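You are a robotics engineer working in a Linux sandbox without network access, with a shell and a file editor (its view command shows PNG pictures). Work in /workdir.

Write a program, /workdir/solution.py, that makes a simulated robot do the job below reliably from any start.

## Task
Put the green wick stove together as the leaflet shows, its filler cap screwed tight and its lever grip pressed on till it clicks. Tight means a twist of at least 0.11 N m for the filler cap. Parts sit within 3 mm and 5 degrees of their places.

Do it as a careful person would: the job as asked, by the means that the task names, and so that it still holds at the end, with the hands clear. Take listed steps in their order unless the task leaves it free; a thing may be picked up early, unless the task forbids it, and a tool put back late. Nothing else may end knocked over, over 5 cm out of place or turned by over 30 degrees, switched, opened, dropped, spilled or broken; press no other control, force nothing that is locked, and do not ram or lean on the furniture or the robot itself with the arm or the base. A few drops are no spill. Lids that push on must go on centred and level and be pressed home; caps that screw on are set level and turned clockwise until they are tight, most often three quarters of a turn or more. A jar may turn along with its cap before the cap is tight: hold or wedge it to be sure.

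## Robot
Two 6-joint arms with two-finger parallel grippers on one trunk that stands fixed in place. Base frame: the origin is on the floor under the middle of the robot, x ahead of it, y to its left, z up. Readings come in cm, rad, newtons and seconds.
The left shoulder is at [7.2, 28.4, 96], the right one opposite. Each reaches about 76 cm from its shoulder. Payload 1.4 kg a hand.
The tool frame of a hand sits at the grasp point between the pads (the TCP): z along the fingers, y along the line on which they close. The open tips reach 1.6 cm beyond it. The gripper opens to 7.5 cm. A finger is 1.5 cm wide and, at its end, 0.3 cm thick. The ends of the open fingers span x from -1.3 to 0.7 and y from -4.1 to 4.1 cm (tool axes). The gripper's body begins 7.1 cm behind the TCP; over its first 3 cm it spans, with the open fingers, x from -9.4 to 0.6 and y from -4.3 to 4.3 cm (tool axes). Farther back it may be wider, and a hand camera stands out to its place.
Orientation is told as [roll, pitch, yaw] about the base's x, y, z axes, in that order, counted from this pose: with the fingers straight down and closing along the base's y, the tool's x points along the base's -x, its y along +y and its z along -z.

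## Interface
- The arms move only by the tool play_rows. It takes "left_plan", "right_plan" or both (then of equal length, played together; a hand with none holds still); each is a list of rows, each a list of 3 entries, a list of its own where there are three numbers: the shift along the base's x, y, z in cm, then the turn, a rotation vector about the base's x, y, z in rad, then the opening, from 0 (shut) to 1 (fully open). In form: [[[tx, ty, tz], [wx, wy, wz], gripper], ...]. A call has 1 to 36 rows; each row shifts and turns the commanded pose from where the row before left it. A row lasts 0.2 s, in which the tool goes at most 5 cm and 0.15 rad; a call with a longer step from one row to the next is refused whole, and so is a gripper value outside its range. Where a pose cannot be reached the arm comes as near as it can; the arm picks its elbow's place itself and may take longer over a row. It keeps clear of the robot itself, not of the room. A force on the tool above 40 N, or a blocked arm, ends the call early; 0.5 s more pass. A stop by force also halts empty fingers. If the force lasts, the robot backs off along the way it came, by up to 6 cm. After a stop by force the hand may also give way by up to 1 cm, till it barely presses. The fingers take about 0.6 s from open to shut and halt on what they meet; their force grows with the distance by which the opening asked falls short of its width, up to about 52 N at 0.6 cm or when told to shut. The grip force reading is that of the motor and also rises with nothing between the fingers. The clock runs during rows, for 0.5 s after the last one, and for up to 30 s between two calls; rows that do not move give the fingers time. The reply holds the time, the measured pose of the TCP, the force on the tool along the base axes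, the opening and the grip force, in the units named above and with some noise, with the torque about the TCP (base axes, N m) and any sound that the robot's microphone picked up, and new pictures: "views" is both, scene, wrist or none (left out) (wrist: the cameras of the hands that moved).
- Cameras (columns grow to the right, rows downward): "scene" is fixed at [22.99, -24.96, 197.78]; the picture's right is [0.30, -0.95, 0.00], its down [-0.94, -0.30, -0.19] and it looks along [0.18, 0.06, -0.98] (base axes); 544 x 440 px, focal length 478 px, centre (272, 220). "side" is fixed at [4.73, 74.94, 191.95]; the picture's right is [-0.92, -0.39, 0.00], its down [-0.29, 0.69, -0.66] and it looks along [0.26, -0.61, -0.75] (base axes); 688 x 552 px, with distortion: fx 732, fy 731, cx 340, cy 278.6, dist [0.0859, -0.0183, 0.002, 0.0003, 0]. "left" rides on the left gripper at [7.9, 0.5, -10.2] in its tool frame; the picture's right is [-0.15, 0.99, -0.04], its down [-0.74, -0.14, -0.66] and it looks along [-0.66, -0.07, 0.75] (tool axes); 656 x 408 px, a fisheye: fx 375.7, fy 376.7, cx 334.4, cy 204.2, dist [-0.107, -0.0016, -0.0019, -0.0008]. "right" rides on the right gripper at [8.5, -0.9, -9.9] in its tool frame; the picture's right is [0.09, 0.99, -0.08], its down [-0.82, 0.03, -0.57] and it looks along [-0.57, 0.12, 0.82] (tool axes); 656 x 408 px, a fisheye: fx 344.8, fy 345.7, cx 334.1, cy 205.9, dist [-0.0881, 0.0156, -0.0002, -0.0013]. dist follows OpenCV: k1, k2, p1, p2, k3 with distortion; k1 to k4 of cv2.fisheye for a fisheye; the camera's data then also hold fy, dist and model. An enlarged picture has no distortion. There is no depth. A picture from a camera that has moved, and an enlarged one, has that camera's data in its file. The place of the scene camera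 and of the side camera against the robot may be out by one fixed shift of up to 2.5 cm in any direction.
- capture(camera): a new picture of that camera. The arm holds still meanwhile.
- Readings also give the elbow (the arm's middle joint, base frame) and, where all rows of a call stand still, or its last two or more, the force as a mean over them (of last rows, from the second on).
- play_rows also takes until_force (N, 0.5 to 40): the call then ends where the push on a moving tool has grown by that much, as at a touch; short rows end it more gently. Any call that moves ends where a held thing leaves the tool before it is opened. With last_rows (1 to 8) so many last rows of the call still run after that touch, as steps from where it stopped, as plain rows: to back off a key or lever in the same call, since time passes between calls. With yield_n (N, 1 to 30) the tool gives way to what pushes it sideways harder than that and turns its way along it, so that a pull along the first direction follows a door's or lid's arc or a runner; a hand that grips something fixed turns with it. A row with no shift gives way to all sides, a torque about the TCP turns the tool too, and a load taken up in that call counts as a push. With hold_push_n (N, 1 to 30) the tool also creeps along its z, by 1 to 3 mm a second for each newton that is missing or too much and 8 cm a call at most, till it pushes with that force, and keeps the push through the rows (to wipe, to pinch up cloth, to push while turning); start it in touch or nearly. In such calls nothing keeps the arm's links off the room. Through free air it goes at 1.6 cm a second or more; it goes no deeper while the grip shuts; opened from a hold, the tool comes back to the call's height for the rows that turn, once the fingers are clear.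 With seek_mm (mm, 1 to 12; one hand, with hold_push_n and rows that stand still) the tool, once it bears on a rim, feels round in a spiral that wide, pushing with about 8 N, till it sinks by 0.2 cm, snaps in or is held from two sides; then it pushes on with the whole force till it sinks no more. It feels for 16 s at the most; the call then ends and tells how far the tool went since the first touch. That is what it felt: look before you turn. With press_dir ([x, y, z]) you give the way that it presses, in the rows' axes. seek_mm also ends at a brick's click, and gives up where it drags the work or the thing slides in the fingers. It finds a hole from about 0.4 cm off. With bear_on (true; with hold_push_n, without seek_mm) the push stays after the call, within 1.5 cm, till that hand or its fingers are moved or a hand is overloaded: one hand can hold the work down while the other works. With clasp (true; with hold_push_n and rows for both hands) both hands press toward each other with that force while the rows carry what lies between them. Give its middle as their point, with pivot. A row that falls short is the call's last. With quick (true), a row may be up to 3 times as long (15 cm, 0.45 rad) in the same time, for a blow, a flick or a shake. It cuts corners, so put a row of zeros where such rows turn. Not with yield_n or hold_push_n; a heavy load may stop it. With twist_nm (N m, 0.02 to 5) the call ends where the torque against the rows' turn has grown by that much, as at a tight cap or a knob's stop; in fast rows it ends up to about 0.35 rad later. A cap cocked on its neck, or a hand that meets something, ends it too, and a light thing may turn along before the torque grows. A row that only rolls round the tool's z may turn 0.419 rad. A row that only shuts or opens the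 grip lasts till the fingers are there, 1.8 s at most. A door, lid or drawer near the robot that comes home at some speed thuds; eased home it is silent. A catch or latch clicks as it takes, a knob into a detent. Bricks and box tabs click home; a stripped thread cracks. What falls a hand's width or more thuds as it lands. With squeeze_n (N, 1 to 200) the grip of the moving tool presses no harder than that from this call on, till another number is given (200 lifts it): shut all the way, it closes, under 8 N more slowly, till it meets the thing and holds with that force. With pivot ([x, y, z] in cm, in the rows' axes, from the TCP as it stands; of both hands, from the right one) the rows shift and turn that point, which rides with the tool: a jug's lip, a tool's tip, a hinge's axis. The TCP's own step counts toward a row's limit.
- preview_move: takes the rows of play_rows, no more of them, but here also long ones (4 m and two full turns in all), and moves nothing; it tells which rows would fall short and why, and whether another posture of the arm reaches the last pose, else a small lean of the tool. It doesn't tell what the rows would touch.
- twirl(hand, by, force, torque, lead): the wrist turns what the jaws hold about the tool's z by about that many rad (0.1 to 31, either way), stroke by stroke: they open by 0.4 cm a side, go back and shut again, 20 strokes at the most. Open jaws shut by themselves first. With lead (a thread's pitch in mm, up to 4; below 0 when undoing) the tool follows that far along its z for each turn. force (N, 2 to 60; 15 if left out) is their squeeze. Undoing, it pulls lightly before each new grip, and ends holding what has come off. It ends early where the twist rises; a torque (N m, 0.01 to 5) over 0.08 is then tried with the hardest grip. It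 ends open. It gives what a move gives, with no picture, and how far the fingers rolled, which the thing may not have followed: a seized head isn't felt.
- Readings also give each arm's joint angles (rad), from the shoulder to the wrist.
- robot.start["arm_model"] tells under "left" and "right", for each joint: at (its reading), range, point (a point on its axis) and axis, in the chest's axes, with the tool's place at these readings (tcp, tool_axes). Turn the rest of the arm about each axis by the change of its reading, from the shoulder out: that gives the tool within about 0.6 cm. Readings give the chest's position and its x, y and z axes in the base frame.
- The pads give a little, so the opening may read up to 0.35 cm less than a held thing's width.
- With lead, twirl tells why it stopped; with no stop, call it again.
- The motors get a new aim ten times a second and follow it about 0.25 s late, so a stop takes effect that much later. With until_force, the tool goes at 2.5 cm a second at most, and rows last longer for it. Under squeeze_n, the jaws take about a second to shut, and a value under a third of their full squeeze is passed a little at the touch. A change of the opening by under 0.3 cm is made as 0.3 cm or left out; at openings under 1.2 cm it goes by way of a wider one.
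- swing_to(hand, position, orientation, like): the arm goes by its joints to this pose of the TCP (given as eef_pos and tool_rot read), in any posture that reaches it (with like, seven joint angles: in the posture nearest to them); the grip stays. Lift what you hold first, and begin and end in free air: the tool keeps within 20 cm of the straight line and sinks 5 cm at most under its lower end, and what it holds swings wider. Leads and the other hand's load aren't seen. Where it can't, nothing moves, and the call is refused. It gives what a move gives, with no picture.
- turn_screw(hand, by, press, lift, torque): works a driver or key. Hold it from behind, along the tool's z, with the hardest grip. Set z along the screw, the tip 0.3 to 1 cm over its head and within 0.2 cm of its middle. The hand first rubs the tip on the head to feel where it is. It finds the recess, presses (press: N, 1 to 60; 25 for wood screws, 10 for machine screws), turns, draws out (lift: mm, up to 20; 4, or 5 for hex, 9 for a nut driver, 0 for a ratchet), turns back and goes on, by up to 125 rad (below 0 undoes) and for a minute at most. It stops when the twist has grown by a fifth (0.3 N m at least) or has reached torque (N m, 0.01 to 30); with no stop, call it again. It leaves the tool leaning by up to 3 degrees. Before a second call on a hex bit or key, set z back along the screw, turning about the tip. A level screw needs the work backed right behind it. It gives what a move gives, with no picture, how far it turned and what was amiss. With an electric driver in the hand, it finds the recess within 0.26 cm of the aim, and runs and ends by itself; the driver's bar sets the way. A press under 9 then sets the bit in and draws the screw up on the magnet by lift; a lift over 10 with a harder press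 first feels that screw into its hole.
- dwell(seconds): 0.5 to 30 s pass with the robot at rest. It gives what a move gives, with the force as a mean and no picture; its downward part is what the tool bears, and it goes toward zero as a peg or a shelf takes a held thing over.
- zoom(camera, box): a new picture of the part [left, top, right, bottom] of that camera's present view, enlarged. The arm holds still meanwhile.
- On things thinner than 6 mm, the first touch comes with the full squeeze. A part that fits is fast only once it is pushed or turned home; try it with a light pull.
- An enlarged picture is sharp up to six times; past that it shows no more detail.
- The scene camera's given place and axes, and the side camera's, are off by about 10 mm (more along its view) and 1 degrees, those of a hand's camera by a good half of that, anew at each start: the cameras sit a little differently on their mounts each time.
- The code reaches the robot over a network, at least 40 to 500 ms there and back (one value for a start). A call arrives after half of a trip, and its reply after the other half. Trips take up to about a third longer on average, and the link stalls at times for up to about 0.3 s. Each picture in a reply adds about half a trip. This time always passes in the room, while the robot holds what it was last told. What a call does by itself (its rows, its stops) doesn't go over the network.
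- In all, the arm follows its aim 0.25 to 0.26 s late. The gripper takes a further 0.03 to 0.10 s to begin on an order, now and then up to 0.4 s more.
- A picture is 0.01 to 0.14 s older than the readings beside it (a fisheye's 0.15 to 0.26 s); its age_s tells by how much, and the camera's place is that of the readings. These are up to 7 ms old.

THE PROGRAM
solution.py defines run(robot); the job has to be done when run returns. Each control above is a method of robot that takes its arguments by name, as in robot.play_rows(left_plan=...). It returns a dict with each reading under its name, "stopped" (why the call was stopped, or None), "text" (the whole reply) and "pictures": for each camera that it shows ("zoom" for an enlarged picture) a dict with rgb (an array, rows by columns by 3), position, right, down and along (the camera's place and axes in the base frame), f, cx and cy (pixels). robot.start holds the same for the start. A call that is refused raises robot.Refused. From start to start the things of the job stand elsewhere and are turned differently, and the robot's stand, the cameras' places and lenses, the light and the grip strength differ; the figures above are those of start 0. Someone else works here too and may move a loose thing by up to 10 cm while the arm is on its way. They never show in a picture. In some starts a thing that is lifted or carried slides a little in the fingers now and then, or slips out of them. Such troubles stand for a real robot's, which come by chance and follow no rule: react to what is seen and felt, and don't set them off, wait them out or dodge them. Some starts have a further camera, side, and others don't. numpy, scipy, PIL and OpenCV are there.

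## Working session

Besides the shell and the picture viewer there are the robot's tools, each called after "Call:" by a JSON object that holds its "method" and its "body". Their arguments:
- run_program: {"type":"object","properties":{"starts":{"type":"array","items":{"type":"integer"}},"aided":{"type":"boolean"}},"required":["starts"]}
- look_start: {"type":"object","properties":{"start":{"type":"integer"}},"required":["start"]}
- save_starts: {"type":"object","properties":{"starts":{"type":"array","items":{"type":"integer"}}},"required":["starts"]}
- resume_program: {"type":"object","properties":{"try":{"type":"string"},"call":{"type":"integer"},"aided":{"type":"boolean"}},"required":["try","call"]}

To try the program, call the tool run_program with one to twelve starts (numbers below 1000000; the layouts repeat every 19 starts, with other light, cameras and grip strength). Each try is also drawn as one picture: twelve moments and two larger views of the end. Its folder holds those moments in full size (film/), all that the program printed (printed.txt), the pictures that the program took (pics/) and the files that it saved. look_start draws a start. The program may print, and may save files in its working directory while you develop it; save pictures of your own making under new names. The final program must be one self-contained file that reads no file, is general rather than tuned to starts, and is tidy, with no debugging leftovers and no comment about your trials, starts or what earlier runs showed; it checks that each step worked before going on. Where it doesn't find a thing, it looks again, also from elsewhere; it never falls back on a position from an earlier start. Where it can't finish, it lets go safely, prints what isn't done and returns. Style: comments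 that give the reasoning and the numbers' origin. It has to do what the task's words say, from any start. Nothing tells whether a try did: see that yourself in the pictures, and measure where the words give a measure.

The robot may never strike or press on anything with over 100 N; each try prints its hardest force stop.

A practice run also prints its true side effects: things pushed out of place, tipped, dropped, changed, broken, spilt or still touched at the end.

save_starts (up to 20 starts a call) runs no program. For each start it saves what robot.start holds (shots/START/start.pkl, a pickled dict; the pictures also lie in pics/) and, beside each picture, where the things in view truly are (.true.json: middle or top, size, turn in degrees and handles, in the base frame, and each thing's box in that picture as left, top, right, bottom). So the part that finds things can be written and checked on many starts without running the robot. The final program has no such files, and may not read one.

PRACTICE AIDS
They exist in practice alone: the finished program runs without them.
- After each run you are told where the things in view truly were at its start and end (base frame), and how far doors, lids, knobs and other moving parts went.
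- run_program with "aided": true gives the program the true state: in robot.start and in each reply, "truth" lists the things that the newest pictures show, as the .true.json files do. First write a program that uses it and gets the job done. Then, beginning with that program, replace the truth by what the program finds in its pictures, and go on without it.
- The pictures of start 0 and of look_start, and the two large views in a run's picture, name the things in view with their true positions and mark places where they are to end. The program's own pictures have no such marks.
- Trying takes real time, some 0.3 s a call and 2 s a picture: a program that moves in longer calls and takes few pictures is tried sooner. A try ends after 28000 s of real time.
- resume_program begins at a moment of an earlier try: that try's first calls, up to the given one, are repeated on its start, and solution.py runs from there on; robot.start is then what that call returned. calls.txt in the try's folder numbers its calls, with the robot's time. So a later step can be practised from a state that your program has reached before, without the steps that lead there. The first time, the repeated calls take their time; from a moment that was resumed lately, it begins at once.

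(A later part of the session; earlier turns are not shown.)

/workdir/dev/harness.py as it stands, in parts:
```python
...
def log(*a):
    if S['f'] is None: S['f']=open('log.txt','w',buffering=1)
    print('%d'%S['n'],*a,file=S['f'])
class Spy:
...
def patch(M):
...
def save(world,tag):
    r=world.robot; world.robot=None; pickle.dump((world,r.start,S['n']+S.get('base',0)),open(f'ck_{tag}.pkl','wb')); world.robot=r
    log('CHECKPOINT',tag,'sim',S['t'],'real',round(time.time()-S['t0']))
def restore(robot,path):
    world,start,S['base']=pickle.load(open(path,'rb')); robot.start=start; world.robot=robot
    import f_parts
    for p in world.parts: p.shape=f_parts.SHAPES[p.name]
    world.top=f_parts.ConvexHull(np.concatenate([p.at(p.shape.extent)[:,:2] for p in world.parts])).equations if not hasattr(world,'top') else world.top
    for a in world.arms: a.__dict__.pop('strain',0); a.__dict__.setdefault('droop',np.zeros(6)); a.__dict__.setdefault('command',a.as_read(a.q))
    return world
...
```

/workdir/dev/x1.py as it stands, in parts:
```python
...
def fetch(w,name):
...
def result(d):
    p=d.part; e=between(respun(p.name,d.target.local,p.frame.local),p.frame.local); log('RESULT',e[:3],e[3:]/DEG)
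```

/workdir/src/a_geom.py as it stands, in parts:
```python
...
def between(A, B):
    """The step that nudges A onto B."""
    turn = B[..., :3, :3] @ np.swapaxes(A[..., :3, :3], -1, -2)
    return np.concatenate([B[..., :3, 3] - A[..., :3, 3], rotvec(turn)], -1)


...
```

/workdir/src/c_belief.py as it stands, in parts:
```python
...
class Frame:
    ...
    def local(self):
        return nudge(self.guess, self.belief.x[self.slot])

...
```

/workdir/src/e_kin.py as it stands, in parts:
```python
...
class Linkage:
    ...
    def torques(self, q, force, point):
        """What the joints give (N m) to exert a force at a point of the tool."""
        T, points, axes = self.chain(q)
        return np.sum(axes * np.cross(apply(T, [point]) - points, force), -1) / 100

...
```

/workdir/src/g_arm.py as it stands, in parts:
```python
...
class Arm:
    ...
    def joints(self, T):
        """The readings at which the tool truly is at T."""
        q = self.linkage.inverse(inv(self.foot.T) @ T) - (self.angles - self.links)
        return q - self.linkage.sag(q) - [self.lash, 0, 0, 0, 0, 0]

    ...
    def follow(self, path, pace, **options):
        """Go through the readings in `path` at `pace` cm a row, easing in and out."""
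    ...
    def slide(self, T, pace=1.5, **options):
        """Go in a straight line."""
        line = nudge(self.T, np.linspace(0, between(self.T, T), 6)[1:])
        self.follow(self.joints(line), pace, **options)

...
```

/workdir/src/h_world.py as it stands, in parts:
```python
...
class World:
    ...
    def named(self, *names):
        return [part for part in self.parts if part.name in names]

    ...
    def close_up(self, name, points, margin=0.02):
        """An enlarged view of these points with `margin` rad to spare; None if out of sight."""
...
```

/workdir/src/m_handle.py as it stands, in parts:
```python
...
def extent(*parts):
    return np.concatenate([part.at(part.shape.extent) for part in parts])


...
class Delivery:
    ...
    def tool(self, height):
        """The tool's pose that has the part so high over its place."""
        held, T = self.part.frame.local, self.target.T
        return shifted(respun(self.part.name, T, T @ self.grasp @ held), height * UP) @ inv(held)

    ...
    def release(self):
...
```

```bash
cd /workdir && cat src/l_plan.py src/m_handle.py dev/harness.py dev/x1.py dev/t_plan.py tools/ed.py tools/mont.py
```

```text
from k_survey import *

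# ---------------------------------------------------------------------------
# Choosing the arm and the grasp
# ---------------------------------------------------------------------------

PINCH = np.array([0, 0, 0.8])  # on the tool: half way from its centre point to the fingertips
# For a hand heading along the part's x: where it pinches, the width there, and the free space
# that each finger gets. The hand may come from any heading, so sleeves are taken by their wall
# and rings by their band at the side, where the fingers lie along it.
PINCHES = {
    "grip": [((0, 0, 1.7), 2.1, 0.8)],
    "cap": [((0, 0, 1.25), 3.1, 0.9)],
    "wick": [((0, 0, 10.1), 0.9, 0.65)],
    "narrow sleeve": [((0, 0, 6.0), 5.68, 0.9)],
    "spreader": [((0, 0, 2.3), 1.4, 0.8)],
    "wide sleeve": [((0, y, 7.8), 0.15, 0.7) for y in (-4.78, 4.78)],
    "shield": [((0, y, 9.25), 0.15, 0.6) for y in (-6.0, 6.0)],
    "post": [((0, 0, 12.9), 1.18, 0.65)],
    "ring": [((0, y, 1.9), 4.64, 0.9) for y in (-8.65, 8.65)],
    "stand": [((0, y, 1.15), 1.1, 0.7) for y in (-7.5, 7.5)],
}
# How far a part rises from its seat till it is free of it, and a little more.
SEAT_DEPTH = {"grip": 1.4, "cap": 1.5, "wick": 9.0, "narrow sleeve": 2.1, "spreader": 0.8,
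              "wide sleeve": 10.1, "shield": 10.1, "post": 3.0, "ring": 1.4, "stand": 1.1}
YAWS, TILTS = np.arange(48) * 7.5 * DEG, np.arange(-18, 19) * 7.5 * DEG
GOOD = 0.55  # a quality above which no detour is worth looking for


def grasps(part):
    """Tool poses in the part's frame, by pinch, tilt and heading."""
    points = np.array([point for point, _, _ in PINCHES[part.name]]) * part.scale
    ahead = pose(points[:, None, None], hand_axes(0.0, TILTS[:, None])) @ pose(-PINCH)
    return upright((0, 0, 0), YAWS) @ ahead


def open_gap(part, seated=False):
    _, width, spare = PINCHES[part.name][0]
    if seated and part.name == "shield":  # the wide sleeve is only 1 cm away
        spare = 0.25
    return round(min(width * part.scale + 2 * spare, FULL_GAP), 1)


def quality(world, arm, part, T, rise, gap):
    """How well each grasp of a part at T serves, with a straight way `rise` cm up from it:
    about 1 with ample joint leeway and room round the hand, 0 if it can't be done."""
    tools, balls = T @ grasps(part), hand_balls(gap)
    result = np.zeros(tools.shape[:-2])
    use = np.flatnonzero(np.abs(tools[..., 2, 1]) < 0.2)
    tools = tools.reshape(-1, 4, 4)[use]
    leeway = np.minimum(arm.leeway(tools), arm.leeway(shifted(tools, rise * UP)))
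    heights = tools[:, 2, :3] @ balls[:, :3].T + tools[:, 2, 3:] - balls[:, 3] - world.level
    body = heights[:, balls[:, 2] < -3].min(1)
    keep = (leeway > LEEWAY) & (body > 0.8) & (heights.min(1) > -0.1)
    if not keep.any():
        return result
    use, tools, leeway, body = use[keep], tools[keep], leeway[keep], body[keep]
    centres = apply(tools, balls[:, :3])
    rising = centres + np.multiply.outer([0, 2, 4.5], UP)[:, None, None]
    free = clearance(world.things(part), rising, balls[:, 3], 1.0).min(0)
    free *= clearance([part.placed(T)], centres, balls[:, 3], 0.3) > 0.1
    scores = np.clip([leeway / 0.3, free / 0.5, body / 2], 0, 2)
    # Among those that serve, an upright hand with level jaws is the best.
    awkward = 0.1 * np.arccos(np.clip(-tools[:, 2, 2], -1, 1)) + np.abs(tools[:, 2, 1])
    result.flat[use] = ((free > 0.05) * np.minimum(scores.min(0), 1)
                        * (0.8 + 0.05 * scores.sum(0) - awkward))
    return result


def alike(part, qualities):
    """The best among the grasps that the part's symmetry makes the same."""
    return qualities.reshape(*qualities.shape[:-1], SYMMETRY.get(part.name, len(YAWS)), -1).max(-2)


def seats(world, name):
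    """Where parts of that name belong, in the tank's frame."""
    ring = SOCKETS[0, 2] + 14.5 - 1.4
    heights = {"spreader": PLATE + 8.0 - 0.8, "ring": ring, "stand": ring + 1.8}
    places = {"grip": [PIN - 1.4 * UP], "cap": [NECK - 1.5 * UP], "wick": TUBES, "post": SOCKETS}
    return pose(np.array(places.get(name, [heights.get(name, PLATE) * UP])) * world.scale)


class Place:
    """A pose of a part on a base (the tank or the table), and how well each arm grasps it there.
    `depth` is how far the part has to rise to be free."""

    def __init__(self, world, part, base, local, depth):
        self.part, self.base, self.local, self.depth = part, base, local, depth
        self.gap = open_gap(part, base is not world.table)
        self.each = np.array([quality(world, arm, part, self.T, depth + 2.5, self.gap)
                              for arm in world.arms])
        self.serves = alike(part, self.each)

    @property
    def T(self):
        return self.base.T @ self.local

    def grasp(self, index):
        """The best of the grasps that are alike to one in `serves`."""
        same = (*index[:3], slice(index[3], None, self.serves.shape[-1]))
        return grasps(self.part)[same[1:]][self.each[same].argmax()]


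class Move:
    """Carrying a part from one place to another; `worth` says how good each grasp is there."""

    def __init__(self, world, source, target, worth, discount=1.0):
        both = np.minimum(source.serves, worth) * (1 + 0.05 * (source.serves + worth))
        self.index = np.unravel_index(both.argmax(), both.shape)
        self.value, self.arm = discount * both[self.index], world.arms[self.index[0]]
        self.part, self.source, self.target = source.part, source, target


def present_place(world, part):
    base, tank = part.frame.parent, world.named("tank")[0]
    depth = 0.5 if base is world.table else SEAT_DEPTH[part.name] if base is tank.frame else 3.9
    return Place(world, part, base, part.frame.local, depth * part.scale)


def free_spots(world, part, count):
    """Roomy spots on the table. It surely reaches as far as the things that stood on it."""
    spots = np.insert(lattice(*WORK_AREA, 1.5), 2, world.level, 1)
    spots = spots[np.max(spots[:, :2] @ world.top[:, :2].T + world.top[:, 2], 1) < -3]
    column = spots[:, None] + np.multiply.outer([1, 4, 7, 10], UP)
    free = clearance(world.things(part), column, 0.0, part.radius + 6) - part.radius
    for thing in world.parts:  # nor inside a hollow one
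        hollow = thing is not part and thing.name in ("tank", "ring", "stand", "shield", "wide sleeve")
        free[norm(spots - thing.T[:3, 3]) < hollow * norm(thing.shape.extent[0, :2])] = 0
    spots, free, chosen = spots[free > 1], free[free > 1], []
    apart = 30 - 0.5 * norm(spots[:, :2] - [35, 0])  # first where both arms reach well
    for _ in range(min(count, len(spots))):
        chosen.append(spots[np.argmax(np.minimum(apart, 14) + free - 0.15 * spots[:, 0])])
        apart = np.minimum(apart if len(chosen) > 1 else 99, norm(spots - chosen[-1]))
    return chosen


def stopovers(world, part):
    """Places on the table at which a part can be let go and taken anew."""
    rests = [np.eye(4)] + [lying(part.name)] * int(part.T[2, 2] < 0.7)
    for spot_, rest in itertools.product(free_spots(world, part, 12), rests):
        standing = rest[2, 2] > 0.9
        count = 1 + 3 * (part.name in SYMMETRY) if standing else 12
        for yaw in np.arange(count) * 2 * np.pi / SYMMETRY.get(part.name, 1) / count:
            T = upright(spot_, yaw) @ pose(rest[:3, 3] * part.scale, rest[:3, :3])
            yield Place(world, part, world.table, inv(world.table.T) @ T, 0.5)


def detour(world, source, targets):
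    """The first of up to four moves that bring a part to a target by way of the table."""
    stops, moves = list(stopovers(world, source.part)), []
    worth = np.max([target.serves for target in targets], 0)
    for discount in (0.6, 0.4, 0.27) if stops else ():
        worths = [np.minimum(stop.serves, np.minimum(stop.serves, worth).max()) for stop in stops]
        moves += [Move(world, source, *pair, discount) for pair in zip(stops, worths)]
        worth = np.max(worths, 0)
    return moves


def clearing(world, source):
    """Moves that set a loose part aside which keeps the hands from the source."""
    part = source.part
    for other in world.named(*PINCHES):
        if other is part or other.frame.parent is not world.table:
            continue
        if norm(other.middle - part.middle) < other.radius + part.radius + 12:
            world.parts.remove(other)
            freed = present_place(world, part).serves.max()
            world.parts.append(other)
            if freed > source.serves.max() + 0.3:
                start = present_place(world, other)
                yield from (Move(world, start, stop, stop.serves, 0.25 * freed)
                            for stop in stopovers(world, other)
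                            if norm(stop.T[:3, 3] - part.middle) > other.radius + 15)


def next_move(world, parts, free_seats):
    """The best way to get one of these like parts to one of these seats, or nearer to it."""
    tank, part = world.named("tank")[0], parts[0]
    targets = [Place(world, part, tank.frame, seat, SEAT_DEPTH[part.name] * part.scale)
               for seat in free_seats]
    sources, moves = [], []
    for part in parts:
        sources.append(present_place(world, part))
        moves += [Move(world, sources[-1], target, target.serves) for target in targets]
        if max(move.value for move in moves) > 0.95:
            break
    if max(move.value for move in moves) < GOOD:
        source = max(sources, key=lambda source: source.serves.max())
        moves += detour(world, source, targets)
        moves += clearing(world, source) if source.serves.max() < GOOD else []
    move = max(moves, key=lambda move: move.value)
    if move.value <= 0:
        raise Trouble(f"no hand can get the {part.name} to its place")
    return move
from l_plan import *

# ---------------------------------------------------------------------------
# Taking a part and setting it down
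# ---------------------------------------------------------------------------

NUDGED = spread([0.5, 0.5, 0.01], [0.001, 0.001, 0.05])


def respun(name, T, like):
    """The pose T of a part, turned within its symmetry so as to be nearest to another pose."""
    spin = yaw_of(inv(T) @ like)
    if name in SYMMETRY:
        spin -= wrap(spin, 2 * np.pi / SYMMETRY[name])
    return T @ upright((0, 0, 0), spin)


def look(world, points, slacks, first=None):
    """Look at some points with every camera and learn of the parts there, each of which may have
    moved by its slack. Gives for each part the cameras that bore it out and those that didn't."""
    verdicts = {part: ([], []) for part in slacks}
    for name in sorted(world.cameras, key=lambda name: name != first):
        view = world.close_up(name, points)
        for part, slack in slacks.items():
            verdict = world.sight(view, part, slack / 9 ** len(verdicts[part][0]))
            if verdict is not None:
                verdicts[part][not verdict].append(name)
    return verdicts


def in_hand(arm, cm, rad):
    return spread(cm, rad, PINCH - arm.held.frame.local[:3, 3])


def extent(*parts):
    return np.concatenate([part.at(part.shape.extent) for part in parts])


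def pick(world, move):
    arm, part, grasp = move.arm, move.part, move.source.grasp(move.index)
    planned = part.T
    arm.opening = move.source.gap
    travel(world, arm, shifted(planned @ grasp, 4.5 * UP))
    rack = next((rack for rack in world.parts if rack.frame is part.frame.parent), None)
    slacks = {rack: NUDGED, part: IN_RACK} if rack else {part: NUDGED}
    look(world, extent(*slacks), slacks, arm.side)
    tool = respun(part.name, part.T, planned) @ grasp
    arm.settle(shifted(tool, 2.8 * UP), 0.2, PINCH)
    arm.slide(shifted(tool, 0.4 * UP), 1.0)
    arm.settle(tool, 0.08, PINCH, tries=6)
    before = inv(arm.T) @ part.T
    arm.set_gap(0)
    arm.held = part
    part.frame.put(arm, arm.T @ before, NO_SLACK)
    part.frame.loosen(in_hand(arm, [0.08, 0.15, 0.08], [0.03, 0.02, 0.03]))
    arm.slide(shifted(arm.T, (move.source.depth + 2) * UP))


class Delivery:
    """Bringing the held part of a move down on its target."""

    def __init__(self, world, move):
        self.world, self.arm, self.part, self.target = world, move.arm, move.part, move.target
        self.grasp, self.tank = move.target.grasp(move.index), world.named("tank")[0]

    def tool(self, height):
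        """The tool's pose that has the part so high over its place."""
        held, T = self.part.frame.local, self.target.T
        return shifted(respun(self.part.name, T, T @ self.grasp @ held), height * UP) @ inv(held)

    @property
    def height(self):
        return self.part.T[2, 3] - self.target.T[2, 3]

    def check(self):
        slacks = {self.part: in_hand(self.arm, [0.4, 0.05, 0.4], [0.04, 0.12, 0.04])}
        points = extent(self.part)
        if self.target.base is self.tank.frame:
            slacks = {self.tank: NUDGED, **slacks}
            points = np.r_[points, self.tank.at(circle(8, 8, 9))]
        return look(self.world, points, slacks, self.arm.side)

    def hover(self, height, within):
        self.arm.settle(self.tool(height), within, self.part.frame.local[:3, 3])

    def approach(self):
        depth = self.target.depth
        travel(self.world, self.arm, self.tool(depth + 2.5))
        self.check()
        self.hover(depth + 0.8, 0.15)
        self.check()
        self.hover(depth + 0.35, 0.05)

    def lower(self, drop):
        depth = self.target.depth
        for height in np.linspace(max(depth - 0.6, drop), drop, int((depth - drop) / 2.5) + 2):
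            self.arm.slide(self.tool(height), 0.7)
            yield height, between(self.tool(height) @ self.part.frame.local, self.part.T), self.arm.force
        self.arm.settle(self.tool(drop), 0.06, self.part.frame.local[:3, 3], tries=3)

    def release(self):
        arm, part, target, T = self.arm, self.part, self.target, self.part.T
        arm.set_gap(target.gap)
        arm.held = None
        part.seat = target.local if target.base is self.tank.frame else None
        part.frame.put(target.base, respun(part.name, target.T, T), spread([0.15, 0.15, 0.3], 0.02))
        arm.slide(shifted(arm.T, 4.5 * UP))
        look(self.world, np.r_[extent(part), self.tank.at(circle(8, 8, 9))], {self.tank: NUDGED, part: NO_SLACK}, arm.side)
"""Dev wrapper: logs calls and sightings of the program in src/ without touching it."""
import sys,time,pickle,os,json,glob,importlib,traceback,re
sys.path[:0]=['/workdir/src','/workdir/tools','/workdir/dev']
import numpy as np, cv2
np.set_printoptions(precision=2,suppress=True,linewidth=220)
S=dict(n=0,f=None,k=0,truth={},t=0,t0=time.time())
def log(*a):
    if S['f'] is None: S['f']=open('log.txt','w',buffering=1)
    print('%d'%S['n'],*a,file=S['f'])
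class Spy:
    def __init__(s,robot): s.r=robot; s.start=robot.start; s.Refused=robot.Refused
    def __getattr__(s,k):
        if k.startswith('__') or k=='r': raise AttributeError(k)
        def f(**kw):
            try: r=getattr(s.r,k)(**kw)
            except s.Refused as e: S['n']+=1; log('REFUSED',k,e); raise
            S['n']+=1; S['t']=r.get('time_s',S['t'])
            if r.get('truth'): S['truth']=r['truth']
            extra=[l for l in r['text'].split('\n') if l.strip() and not re.match(r'(time_s|left_|right_|chest |left joints|right joints|stops so far)',l)] if 'time_s' in r else []
            if extra or r.get('stopped'): log('TEXT',k,r.get('stopped'),' | '.join(extra)[:400])
            return r
        return f
def draw(v,ols):
    im=v.rgb[:,:,::-1].copy()
    for o in ols:
        if not len(o): continue
        px=v.project(o.thing.at(o.own)); ok=o.search(2.)[1]>.33
        for p,k in zip(px,ok): cv2.circle(im,tuple(np.round(p*8).astype(int)),7,(255,255,0) if k else (255,0,255),-1,cv2.LINE_AA,3)
    return im[::-1,::-1] if v.name in('left','right') else im
def patch(M):
    W=M.World; sight,match,settle=W.sight,W.match,M.Arm.settle
    def match2(s,*a,**k): S['fit']=match(s,*a,**k); return S['fit']
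    def sight2(s,view,part,*a,**k):
        S['fit']=None; L0=part.frame.local; g0=part.frame.guess; C=view and s.cameras[view.name].T
        r=sight(s,view,part,*a,**k); f=S['fit']; S['k']+=1
        if f and f.count:
            log(' see#%d'%S['k'],view.name,part.name,r,'sup %.2f n%d sh%.2f'%(f.support,f.count,f.outline.share),'step',f.step[:3],f.step[3:6]/M.DEG,'sw %.3f'%f.step[7],'LOOSE' if part.frame.guess is not g0 else '')
            T=view.T; view.T=C; cv2.imwrite('s%04d.jpg'%S['k'],draw(view,[f.outline]),[1,80]); view.T=T
        else: log(' see',view and view.name,part.name,r)
        return r
    def settle2(s,*a,**k):
        n=S['n']; r=settle(s,*a,**k); log(' settle',s.side,'%.3f'%r,'calls',S['n']-n,'F',s.force,'strain',s.strain[:3]); return r
    W.match,W.sight,M.Arm.settle=match2,sight2,settle2
def save(world,tag):
    r=world.robot; world.robot=None; pickle.dump((world,r.start,S['n']+S.get('base',0)),open(f'ck_{tag}.pkl','wb')); world.robot=r
    log('CHECKPOINT',tag,'sim',S['t'],'real',round(time.time()-S['t0']))
def restore(robot,path):
    world,start,S['base']=pickle.load(open(path,'rb')); robot.start=start; world.robot=robot
    import f_parts
    for p in world.parts: p.shape=f_parts.SHAPES[p.name]
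    world.top=f_parts.ConvexHull(np.concatenate([p.at(p.shape.extent)[:,:2] for p in world.parts])).equations if not hasattr(world,'top') else world.top
    for a in world.arms: a.__dict__.pop('strain',0); a.__dict__.setdefault('droop',np.zeros(6)); a.__dict__.setdefault('command',a.as_read(a.q))
    return world
def report(world):
    for p in world.parts: log('  ',p.name,p.middle,'yaw %.0f'%np.degrees(np.arctan2(p.T[1,0],p.T[0,0])))
    b=world.belief; log('scale %.4f level %.2f'%(world.scale,world.level))
    for a in world.arms: log(a.side,'zeros',b.x[a.zeros]*57.3,'sd',np.sqrt(np.diag(b.P)[a.zeros])*57.3,'cam',b.x[a.camera.slot][:3],'sd',np.sqrt(np.diag(b.P)[a.camera.slot][:3]))
from harness import *
import m_handle as M
from m_handle import *
def fetch(w,name):
    tank=w.named('tank')[0]
    while True:
        free=[S for S in seats(w,name) if all(p.seat is None or norm(p.seat[:3,3]-S[:3,3])>.5 for p in w.named(name))]
        free=sorted(free,key=lambda S:-(tank.T@S)[0,3])[:1]
        todo=sorted([p for p in w.named(name) if p.seat is None],key=lambda p:(p.frame.parent is not w.table,p.T[0,3]))
        m=next_move(w,todo,free); a=m.arm; log('=====',m.part.name,a.side,'q %.2f'%m.value,'tilt',round(TILTS[m.index[2]]/DEG),m.part.T[:3,3],m.target.T[:3,3])
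        watch(w,w.other(a),m.target.T[:3,3]+(m.target.depth+2)*UP,[a.T,m.source.T@m.source.grasp(m.index),shifted(m.target.T@m.target.grasp(m.index),m.target.depth*UP)])
        pick(w,m); log('gap',a.gap,a.force,a.moment); d=Delivery(w,m); d.approach()
        if m.target.base is tank.frame: return d
        put(d)
def put(d,drop=.1):
    for h,e,F in d.lower(drop): log('  h %.1f'%h,e[:3],e[3:]/DEG,F)
    d.release(); result(d)
def result(d):
    p=d.part; e=between(respun(p.name,d.target.local,p.frame.local),p.frame.local); log('RESULT',e[:3],e[3:]/DEG)
from harness import *
from l_plan import *
ORDER=['grip','cap']+['wick']*8+['narrow sleeve','spreader','wide sleeve','shield']+['post']*3+['ring','stand']
class R: pass
for d in sys.argv[1:]:
    w=restore(R(),d+'/ck_survey.pkl'); tank=w.named('tank')[0]; out=[]; t0=time.time()
    for name in ORDER:
        s=name[:4]+':'
        for hop in range(5):
            free=[S for S in seats(w,name) if all(p.seat is None or norm(p.seat[:3,3]-S[:3,3])>.5 for p in w.named(name))]
            free=sorted(free,key=lambda S:-(tank.T@S)[0,3])[:1]
            todo=sorted([p for p in w.named(name) if p.seat is None],key=lambda p:(p.frame.parent is not w.table,p.T[0,3]))
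            try: m=next_move(w,todo,free)
            except Trouble: s+='FAIL(%.2f,%.2f)'%(present_place(w,todo[0]).serves.max(),Place(w,todo[0],tank.frame,free[0],SEAT_DEPTH[name]).serves.max()); todo[0].frame.put(tank.frame,tank.T@free[0],NO_SLACK); todo[0].seat=free[0]; break
            s+=('' if m.part.name==name else '['+m.part.name+']')+'%s%d/%.2f>'%(m.arm.side[0],TILTS[m.index[2]]/DEG,m.value)
            m.part.frame.put(m.target.base,m.target.T,NO_SLACK)
            if m.target.base is tank.frame: m.part.seat=m.target.local; break
        out.append(s[:-1])
    print(d[5:],'%ds'%(time.time()-t0),' '.join(out).replace('wick:','').replace('post:',''))
def sub(f,a,b,n=1):
    s=open(f).read(); assert a in s,(f,a); open(f,'w').write(s.replace(a,b) if n==0 else s.replace(a,b,n))
def cut(f,a,b,new):
    """replace from the start of a up to (not including) b; b None = end of file"""
    s=open(f).read(); i=s.index(a); j=len(s) if b is None else s.index(b,i+1); open(f,'w').write(s[:i]+new+s[j:])
import sys, cv2, numpy as np
def mont(files, out, cols=2, scale=1.0):
    ims=[cv2.imread(f) if isinstance(f,str) else f for f in files]
    ims=[cv2.resize(i,None,fx=scale,fy=scale,interpolation=cv2.INTER_AREA if scale<1 else cv2.INTER_CUBIC) for i in ims]
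    h=max(i.shape[0] for i in ims); w=max(i.shape[1] for i in ims)
    rows=(len(ims)+cols-1)//cols
    o=np.zeros((rows*h,cols*w,3),np.uint8)
    for k,i in enumerate(ims):
        i=i.copy()
        if isinstance(files[k],str):
            cv2.putText(i,'/'.join(files[k].split('/')[-3::2])[-26:-4],(3,12),cv2.FONT_HERSHEY_SIMPLEX,0.4,(255,0,255),1)
        o[k//cols*h:k//cols*h+i.shape[0],k%cols*w:k%cols*w+i.shape[1]]=i
    cv2.imwrite(out,o)
if __name__=='__main__':
    mont(sys.argv[4:],sys.argv[1],int(sys.argv[2]),float(sys.argv[3]))
```

View /workdir/start0/pics/000_side.png

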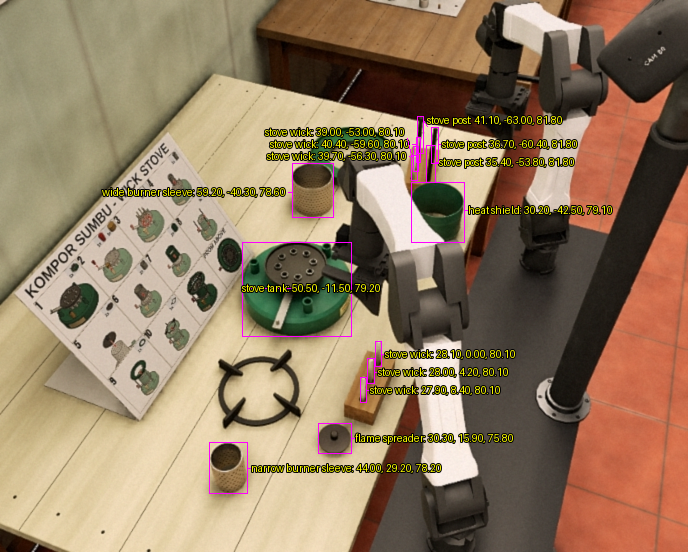

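```bash
cd /workdir && ls runs runs/021_start43 | head -80; tail -60 runs/021_start43/log.txt; df -h . | tail -1
```

```text
runs:
002_start0
003_start4
004_start2
005_start0
005_start13
006_start13
007_start13
008_start19
008_start20
008_start21
008_start28
008_start36
008_start37
009_start20
010_start20
011_start38
011_start39
011_start40
011_start41
011_start42
011_start43
012_start43
012_start44
013_start41
014_start41
015_start41
016_start41
017_start41
018_start41
019_start41
020_start41
021_start43

runs/021_start43:
calls.txt
ck_end.pkl
ck_posts.pkl
ck_ring.pkl
film
film.png
log.txt
pics
printed.txt
s0001.jpg
s0002.jpg
s0003.jpg
s0004.jpg
s0005.jpg
s0007.jpg
s0008.jpg
s0009.jpg
s0010.jpg
s0011.jpg
s0013.jpg
s0014.jpg
s0015.jpg
s0016.jpg
s0017.jpg
s0019.jpg
s0020.jpg
s0021.jpg
s0022.jpg
s0023.jpg
s0025.jpg
s0026.jpg
s0027.jpg
s0028.jpg
s0029.jpg
s0032.jpg
s0033.jpg
s0034.jpg
s0035.jpg
s0038.jpg
s0039.jpg
s0040.jpg
s0041.jpg
s0043.jpg
s0044.jpg
s0045.jpg
91 CHECKPOINT posts sim 358.7 real 236
91 ===== ring right q 1.03 tilt 45 [ 63.85 -34.54  73.7 ] [53.07  9.5  92.12]
94  see#73 right ring True sup 0.81 n436 sh0.67 step [-0.02 -0.31 -0.09] [-0.28 -0.01 -0.12] sw 0.013 
95  see#74 left ring True sup 0.68 n265 sh0.38 step [0.01 0.01 0.02] [-0.05  0.06  0.15] sw 0.009 
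96  see#75 scene ring True sup 0.88 n406 sh0.62 step [0. 0. 0.] [ 0.    0.   -0.01] sw -0.008 
98  settle right 0.180 calls 2 F [-0.1  0.5  1. ] strain [0.13 0.28 0.21]
102  settle right 0.095 calls 3 F [-1.1 -0.2  0.5] strain [-0.13  0.25  0.11]
104 gap 4.55 [ 1.4 -1.  -3.3] [-0.09 -0.06  0.02]
106  see#76 right tank True sup 0.91 n600 sh0.58 step [0.09 0.08 0.11] [ 0.04 -0.15 -0.07] sw -0.008 
106  see#77 right ring True sup 0.88 n296 sh0.47 step [ 0.21  0.06 -0.31] [-1.62 -1.24 -1.69] sw -0.048 
107  see#78 left tank True sup 0.87 n600 sh0.47 step [0.05 0.02 0.  ] [-0.02 -0.01 -0.08] sw -0.002 
107  see#79 left ring True sup 0.79 n397 sh0.58 step [-0.02 -0.02 -0.02] [-0.02  0.08  0.05] sw -0.041 
108  see#80 scene tank True sup 0.97 n523 sh0.44 step [-0.  0.  0.] [ 0.    0.   -0.03] sw 0.012 
108  see#81 scene ring True sup 0.87 n339 sh0.52 step [-0.02 -0.02  0.  ] [ 0.01 -0.3   0.14] sw 0.007 
109  settle right 0.162 calls 1 F [ 2.   1.4 -1.7] strain [ 0.07 -0.13  0.04]
110  see#82 right tank True sup 0.92 n600 sh0.56 step [ 0.1  -0.08  0.07] [ 0.02 -0.07 -0.19] sw 0.002 
110  see#83 right ring True sup 0.87 n293 sh0.47 step [0.06 0.   0.  ] [ 0.04 -0.05 -0.93] sw -0.040 
111  see#84 left tank True sup 0.88 n600 sh0.48 step [0.01 0.01 0.  ] [-0.02  0.   -0.05] sw -0.002 
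111  see#85 left ring True sup 0.82 n401 sh0.59 step [ 0.02 -0.   -0.05] [-0.11  0.03  0.19] sw -0.045 
112  see#86 scene tank True sup 0.98 n499 sh0.42 step [-0.  0.  0.] [ 0.    0.   -0.03] sw 0.012 
112  see#87 scene ring True sup 0.86 n337 sh0.54 step [-0.02  0.03  0.01] [ 0.04 -0.27  0.1 ] sw 0.007 
120  settle right 0.092 calls 8 F [-0.7 -1.1 -3.1] strain [-0.05 -0.07 -0.66]
120 CHECKPOINT ring sim 401.8 real 278
121   h 0.8 [-0.11 -0.19 -0.62] [-0.36  0.79 -0.24] [ 1.4  0.5 -2.4]
122   h 0.1 [ 0.   -0.03 -0.03] [-0.   0.  -0.1] [ 1.1  0.5 -1.4]
122  settle right 0.033 calls 0 F [ 1.1  0.5 -1.4] strain [ 0.06  0.1  -0.03]
125  see right tank None
125  see#89 right ring True sup 0.86 n407 sh0.63 step [-0.13  0.12 -0.18] [-0.21  0.18  0.37] sw -0.038 
126  see#90 left tank True sup 0.90 n600 sh0.49 step [0.   0.01 0.01] [-0.03 -0.   -0.05] sw -0.003 
126  see#91 left ring True sup 0.71 n464 sh0.68 step [ 0.08 -0.01  0.09] [ 0.15 -0.14 -0.05] sw 0.005 
127  see#92 scene tank True sup 0.98 n492 sh0.42 step [-0.  0.  0.] [ 0.    0.   -0.05] sw 0.017 
127  see#93 scene ring True sup 0.91 n337 sh0.54 step [ 0.01 -0.08 -0.01] [-0.02 -0.02  0.  ] sw 0.005 
127 RESULT [ 0.02 -0.   -0.08] [0.01 0.11 0.27]
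127 ===== stand left q 0.76 tilt 30 [56.74 37.76 73.72] [53.06  9.5  93.94]
130  see#94 left stand True sup 0.93 n423 sh0.62 step [-0.06  0.09 -0.04] [0.08 0.07 0.09] sw -0.016 
131  see#95 right stand True sup 0.93 n270 sh0.34 step [-0.07  0.09  0.01] [-0.01  0.04  0.13] sw -0.005 
132  see#96 scene stand True sup 0.99 n447 sh0.59 step [ 0.    0.01 -0.01] [-0.01  0.02 -0.01] sw -0.002 
133  settle left 0.197 calls 1 F [-3.4 -0.6  0.4] strain [0.16 0.02 0.2 ]
135  settle left 0.086 calls 1 F [2.6 1.  0.8] strain [ 0.13 -0.2   0.2 ]
137 gap 0.96 [-0.2  0.5 -2. ] [ 0.1   0.01 -0.02]
137 Traceback (most recent call last):
  File "solution.py", line 7, in run
    save(w,'posts'); d=fetch(w,'ring'); w.d=d; save(w,'ring'); put(d); put(fetch(w,'stand'))
                                                                           ~~~~~^^^^^^^^^^^
  File "/workdir/dev/x1.py", line 12, in fetch
    pick(w,m); log('gap',a.gap,a.force,a.moment); d=Delivery(w,m); d.approach()
                                                                   ~~~~~~~~~~^^
  File "/workdir/src/m_handle.py", line 88, in approach
    travel(self.world, self.arm, self.tool(depth + 2.5))
    ~~~~~~^^^^^^^^^^^^^^^^^^^^^^^^^^^^^^^^^^^^^^^^^^^^^^
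  File "/workdir/src/j_route.py", line 70, in travel
    arm.follow(route(world, arm, arm.joints(T), berth), 3.0 if arm.held else 4.0)
               ~~~~~^^^^^^^^^^^^^^^^^^^^^^^^^^^^^^^^^^
  File "/workdir/src/j_route.py", line 65, in route
    return route(world, arm, goal, berth / 2)
  File "/workdir/src/j_route.py", line 66, in route
    raise Trouble(f"the {arm.side} arm has no free way")
g_arm.Trouble: the left arm has no free way

137 CHECKPOINT end sim 425.4 real 316
/dev/vda        252G  2.5G   79G   4% /
```

```bash
cd /workdir/dev && time python t_plan.py ../runs/011_start38 ../runs/011_start39 ../runs/011_start40 ../runs/011_start41 ../runs/011_start42 ../runs/012_start43 ../runs/012_start44 2>&1 | cut -c1-400
```

```text
ns/011_start38 22s grip:r-82/0.64>r59/1.07 cap:r0/1.20 r59/1.04 r59/1.04 r59/1.04 r59/1.04 r59/1.04 r59/1.04 r59/1.04 r59/1.04 narr:l45/1.11 spre:r22/1.17 wide:r29/0.70 shie:r37/0.61 r37/1.13 r22/1.17 r22/1.17 ring:r22/1.12 stan:r-7/0.49
ns/011_start39 18s grip:r-90/0.44>l97/0.66>l59/1.09 cap:r-14/1.13 r22/1.06 r14/1.08 r14/1.08 r14/1.09 r14/1.09 r14/1.10 r14/1.10 r14/1.10 narr:l29/1.13 spre:r29/1.16 wide:r29/0.80 shie:r37/0.68 r29/1.16 l22/1.17 r22/1.17 ring:r29/1.11 stan:r-7/0.56
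ns/011_start40 20s grip:[wide sleeve]r22/0.25>r-112/0.55>r67/1.03 cap:r-14/1.04 r14/1.08 r14/1.08 r14/1.08 r14/1.09 r14/1.09 r14/1.10 r14/1.10 r14/1.10 narr:l52/1.11 spre:l0/0.70>r22/1.17 wide:r37/0.89 shie:r37/0.75 r29/1.16 r22/1.17 r22/1.17 ring:r22/1.12 stan:r14/0.60
ns/011_start41 16s grip:l-45/1.07 cap:r29/1.15 r22/1.05 l52/1.05 r22/1.06 r22/1.06 r14/1.09 r14/1.08 r14/1.09 r14/1.09 narr:l45/1.11 spre:r14/1.14 wide:r37/0.79 shie:r37/0.67 r37/1.14 r22/1.17 r22/1.16 ring:r29/1.11 stan:r-7/0.55
ns/011_start42 26s grip:r67/0.90 cap:r14/1.18 r59/1.04 r59/1.04 r59/1.04 r59/1.04 r59/1.04 r59/1.04 r59/1.04 r59/1.04 narr:r45/1.10 spre:l0/0.67>r37/1.11 wide:r45/0.67 shie:r52/0.59 FAIL(1.07,0.30 r29/1.15 r37/1.13 ring:l29/0.66>r37/1.09 stan:r45/0.41
ns/012_start43 12s grip:l-59/1.06 cap:l0/1.17 l52/1.05 l52/1.05 r52/1.05 r59/1.04 r52/1.05 r52/1.05 r52/1.05 r52/1.05 narr:l29/1.15 spre:l29/1.16 wide:l37/0.87 shie:r52/0.67 l45/1.05 l37/1.14 l22/1.16 ring:r45/1.03 stan:l45/0.53
ns/012_start44 19s grip:r59/0.95 cap:r14/1.19 r52/1.05 r52/1.05 r52/1.05 r52/1.05 r52/1.05 r52/1.05 r52/1.05 r52/1.05 narr:l59/0.93 spre:l0/0.66>r37/1.10 wide:r52/0.83 shie:r52/0.69 FAIL(1.06,0.00 r37/1.14 r37/1.13 ring:l45/0.59>r37/1.09 stan:r45/0.52
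real	2m17.053s
user	3m3.524s
sys	0m1.884s
```

```bash
cd /workdir && cat >> dev/x1.py <<'E'
K=np.array([80,80,80,10,10,10.])
def push(d,N):
    a=d.arm; p=d.part.frame.local[:3,3]
    a.follow(a.joints(d.tool(d.height))+a.droop+a.linkage.torques(a.q,-N*UP,p)/K-a.lead,2.0,rest=3)
    e=between(d.tool(d.height)@d.part.frame.local,d.part.T)
    log('  push',N,'h %.2f'%d.height,e[:2],e[3:]/DEG,a.force,'gap',a.gap)
def snap(w,pts,tag):
    for n in w.cameras:
        v=w.close_up(n,pts)
        if v: cv2.imwrite(f'p_{tag}_{n}.jpg',v.rgb[::-1,::-1,::-1] if n in('left','right') else v.rgb[:,:,::-1])
E
cat > solution.py <<'E'
import sys; sys.path.insert(0,'/workdir/dev')
from x1 import *
def run(robot):
    patch(M); w=restore(Spy(robot),'/workdir/runs/011_start41/ck_survey.pkl'); tank=w.named('tank')[0]
    try:
        d=fetch(w,'grip'); w.d=d; save(w,'grip'); snap(w,extent(d.part),'a'); a=d.arm; a.droop=a.lead
        for h in (1.3,1.0,.7,.4):
            a.slide(d.tool(h),.5); log('h',h,d.height,a.force,a.strain)
        snap(w,extent(d.part),'b')
        for N in (3,6,10,14,18,22,26,30):
            push(d,N)
            if 'click' in w.heard: break
        snap(w,extent(d.part),'c'); push(d,0); d.release(); result(d); snap(w,extent(d.part),'d')
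        d=fetch(w,'cap'); w.d=d; save(w,'cap'); snap(w,extent(d.part),'e')
    except Exception: log(traceback.format_exc())
    save(w,'end')
E
```

```text
(no output)
```

Call:
{"method": "resume_program", "body": {"try": "011_start41", "call": 87}}

```text
start 41: the program ran to its end; ended at 336 s after 99 calls; force stops 0; side effects: stove cap is still touched; picture: runs/022_start41/film.png
truly, at the start (base frame, cm): stove tank middle [45.9, -13.9, 79.2], turned -76.0 degrees; stove wick middle [24.4, 9.4, 80.2], turned 113.0 degrees; stove wick middle [24.9, 6.0, 80.2], turned 34.0 degrees; stove wick middle [29.2, 3.0, 80.2], turned 54.0 degrees; stove wick middle [25.8, -0.9, 80.2], turned 153.0 degrees; stove wick middle [28.3, 9.9, 80.2], turned 54.0 degrees; stove wick middle [35.1, -53.7, 80.2], turned -69.0 degrees; stove wick middle [34.2, -58.0, 80.2], turned 108.0 degrees; stove wick middle [28.7, 6.5, 80.2], turned 121.0 degrees; narrow burner sleeve middle [31.1, 28.9, 78.1], turned 67.0 degrees; wide burner sleeve middle [44.7, -36.3, 78.6], turned -91.0 degrees; heat shield middle [31.2, -39.4, 79.1], turned -167.0 degrees; flame spreader middle [24.1, -29.7, 75.7], turned 147.0 degrees; stove post middle [29.7, -0.4, 81.8], turned -94.0 degrees; stove post middle [25.4, 2.5, 81.8], turned -96.0 degrees; stove post middle [36.0, -49.5, 81.8], turned 152.0 degrees
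truly, at the end (base frame, cm): stove tank middle [45.9, -13.9, 79.2], turned -76.0 degrees; stove wick middle [24.4, 9.4, 80.2], turned 113.0 degrees; stove wick middle [24.9, 6.0, 80.2], turned 34.0 degrees; stove wick middle [29.2, 3.0, 80.2], turned 54.0 degrees; stove wick middle [25.8, -0.9, 80.2], turned 153.0 degrees; stove wick middle [28.3, 9.9, 80.2], turned 54.0 degrees; stove wick middle [35.1, -53.7, 80.2], turned -69.0 degrees; stove wick middle [34.2, -58.0, 80.2], turned 108.0 degrees; stove wick middle [28.7, 6.5, 80.2], turned 121.0 degrees; narrow burner sleeve middle [31.1, 28.9, 78.1], turned 67.0 degrees; wide burner sleeve middle [44.7, -36.3, 78.6], turned -91.0 degrees; heat shield middle [31.2, -39.4, 79.1], turned -167.0 degrees; flame spreader middle [24.1, -29.7, 75.7], turned 147.0 degrees; stove post middle [29.7, -0.4, 81.8], turned -94.0 degrees; stove post middle [25.4, 2.5, 81.8], turned -96.0 degrees; stove post middle [36.0, -49.5, 81.8], turned 152.0 degrees
```

```bash
cd /workdir/runs/022_start41 && grep -v "tank True" log.txt | cut -c1-170 | head -90; ls p_*
```

```text
0 ===== grip left q 1.07 tilt -45 [ 24.69 -13.4   75.16] [42.26 -2.16 80.97]
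4  see#1 left grip True sup 0.82 n113 sh0.76 step [-0.05  0.04  0.04] [-0.07  0.06  0.03] sw 0.035 
4  see None grip None
5  see#3 scene grip True sup 0.89 n79 sh0.79 step [ 0.01 -0.01  0.  ] [-0.    0.01 -0.06] sw 0.007 
6  see#4 side grip True sup 0.90 n50 sh0.50 step [-0.02 -0.01  0.04] [-0.03  0.1  -0.08] sw 0.005 
7  settle left 0.088 calls 1 F [0.  0.5 0.9] strain [ 0.   -0.06 -0.13]
9  settle left 0.075 calls 1 F [ 1.6 -0.3  3.2] strain [ 0.    0.09 -0.34]
11 gap 1.95 [-2.7  2.8  0.3] [-0.06 -0.04 -0.01]
14  see#6 left grip True sup 0.94 n54 sh0.56 step [-0.07  0.15  0.04] [ 1.41  0.22 -0.05] sw 0.002 
15  see#8 right grip True sup 0.94 n54 sh0.53 step [-0.04  0.09 -0.16] [2.37 1.03 0.1 ] sw 0.002 
16  see#10 scene grip True sup 0.95 n41 sh0.56 step [-0.02 -0.   -0.01] [ 0.14  0.25 -0.  ] sw -0.005 
17  see#12 side grip True sup 0.93 n45 sh0.49 step [-0.01  0.   -0.01] [ 0.05  0.2  -0.  ] sw -0.012 
19  settle left 0.090 calls 2 F [-1.9  0.2  1. ] strain [-0.04  0.25 -0.58]
20  see#14 left grip True sup 0.85 n79 sh0.68 step [-0.15 -0.02  0.21] [-1.3   3.1  -0.06] sw -0.008 
21  see#16 right grip True sup 0.93 n54 sh0.53 step [ 0.02  0.02 -0.  ] [ 0.72 -0.59  0.02] sw -0.008 
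22  see#18 scene grip True sup 0.95 n42 sh0.58 step [-0.   -0.01 -0.01] [ 0.07 -0.13 -0.  ] sw -0.004 
23  see#20 side grip True sup 0.98 n49 sh0.53 step [-0.01 -0.    0.01] [ 0.09 -0.06 -0.02] sw -0.006 
27  settle left 0.068 calls 4 F [1.  0.5 0.2] strain [-0.18  0.15 -0.37]
27 CHECKPOINT grip sim 249.7 real 44
32 h 1.3 1.5092731813660691 [0.1 0.  0.3] [ 0.01  0.02 -0.21]
33 h 1.0 1.3678019718580288 [ 0.4 -0.2 -0.5] [-0.12  0.02 -0.58]
34 h 0.7 0.6291168313515527 [-1.  -0.4  0.9] [-0.08  0.06 -0.5 ]
35 h 0.4 0.24567963729472808 [ 1.4 -0.1  1.7] [-0.02  0.13 -0.34]
40   push 3 h 0.16 [-0.06  0.01] [0.27 0.26 0.14] [-0.2  0.3  2.3] gap 1.94
41   push 6 h 0.01 [-0.11  0.03] [0.62 0.18 0.06] [0.9 0.7 5.6] gap 1.94
42   push 10 h -0.12 [-0.12  0.09] [ 0.85  0.14 -0.21] [-0.7  0.9 10.2] gap 1.94
43   push 14 h -0.24 [-0.14  0.1 ] [ 0.87  0.18 -0.18] [-1.1 -0.3 13.5] gap 1.94
44   push 18 h -0.38 [-0.13  0.14] [ 1.06  0.04 -0.17] [ 0.9 -0.7 18.4] gap 1.94
45 TEXT play_rows None heard: snap
45   push 22 h -0.66 [-0.3   0.17] [ 1.12  0.68 -0.11] [ 1.4  1.4 21.4] gap 1.94
46   push 26 h -0.82 [-0.37  0.23] [ 1.29  0.77 -0.2 ] [ 1.1  1.3 25.1] gap 1.94
47   push 30 h -1.34 [-0.53  0.32] [1.58 1.1  0.05] [ 0.6 -0.4 27.9] gap 1.94
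52   push 0 h 0.05 [-0.12 -0.16] [-1.19  0.3   0.14] [-1.2  0.2  1.3] gap 1.95
55  see#22 left grip True sup 0.99 n92 sh0.70 step [-0.01 -0.01  0.16] [-0.13  0.13  0.  ] sw -0.015 
56  see#24 right grip True sup 0.93 n67 sh0.67 step [-0.01  0.01 -0.07] [0.13 0.12 0.01] sw 0.001 
57  see#26 scene grip True sup 0.98 n51 sh0.70 step [0.01 0.   0.  ] [-0.05 -0.25 -0.  ] sw -0.010 
58  see#28 side grip True sup 0.96 n47 sh0.52 step [0.01 0.   0.01] [ 0.02 -0.04 -0.  ] sw 0.002 
58 RESULT [-0.01  0.    0.1 ] [-0.02  0.04 -0.  ]
62 ===== cap right q 1.15 tilt 30 [27.15 19.26 74.4 ] [ 36.57 -17.68  81.45]
65  see#29 right cap True sup 0.84 n111 sh0.79 step [0.06 0.04 0.04] [ 0.08 -0.02  1.63] sw -0.003 
66  see left cap None
67  see scene cap None
68  see#32 side cap True sup 0.90 n69 sh0.80 step [ 0.06 -0.    0.  ] [ 0.   -0.    0.01] sw 0.020 
70  settle right 0.148 calls 2 F [1.2 0.5 0.1] strain [-0.18 -0.05 -0.03]
76  settle right 0.138 calls 5 F [ 0.   0.2 -0.3] strain [ 0.04 -0.03  0.44]
78 gap 3.06 [ 1.   1.8 -0.6] [ 0.01 -0.03 -0.01]
80  see#34 right cap True sup 0.75 n103 sh0.72 step [-0.31  0.07  0.16] [0.03 0.84 0.05] sw 0.025 
81  see#36 left cap True sup 0.60 n75 sh0.54 step [ 0.03 -0.01 -0.02] [-0.59 -0.71  0.01] sw 0.035 
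82  see scene cap None
83  see#40 side cap True sup 0.72 n60 sh0.62 step [ 0.08 -0.04 -0.06] [ 0.03  0.29 -0.01] sw 0.017 
86  settle right 0.122 calls 3 F [ 0.8 -0.2 -0.4] strain [-0.23  0.26  0.04]
87  see#42 right cap False sup 0.53 n109 sh0.76 step [-0.28  0.04  0.12] [ 0.81 -0.18 -0.11] sw 0.016 
88  see#44 left cap False sup 0.45 n69 sh0.51 step [-0.17  0.03  0.11] [ 0.62  0.38 -0.03] sw -0.001 
89  see scene cap None
90  see#48 side cap True sup 0.70 n53 sh0.64 step [ 0.   -0.01 -0.  ] [-0.01  0.32 -0.04] sw 0.020 
95  settle right 0.069 calls 5 F [ 1.2  0.4 -1.4] strain [-0.05  0.11  0.06]
95 CHECKPOINT cap sim 334.4 real 129
99 CHECKPOINT end sim 334.4 real 132
p_a_left.jpg
p_a_right.jpg
p_a_scene.jpg
p_a_side.jpg
p_b_left.jpg
p_b_right.jpg
p_b_scene.jpg
p_b_side.jpg
p_c_left.jpg
p_c_right.jpg
p_c_scene.jpg
p_c_side.jpg
p_d_left.jpg
p_d_right.jpg
p_d_scene.jpg
p_d_side.jpg
p_e_left.jpg
p_e_right.jpg
p_e_scene.jpg
p_e_side.jpg
```

```bash
cd /workdir/runs/022_start41 && python ../../tools/mont.py /tmp/m.jpg 4 0.5 p_a_right.jpg p_b_right.jpg p_c_right.jpg p_d_right.jpg p_a_left.jpg p_b_left.jpg p_c_left.jpg p_d_left.jpg s0029.jpg s0042.jpg s0044.jpg p_e_left.jpg
```

```text
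(no output)
```

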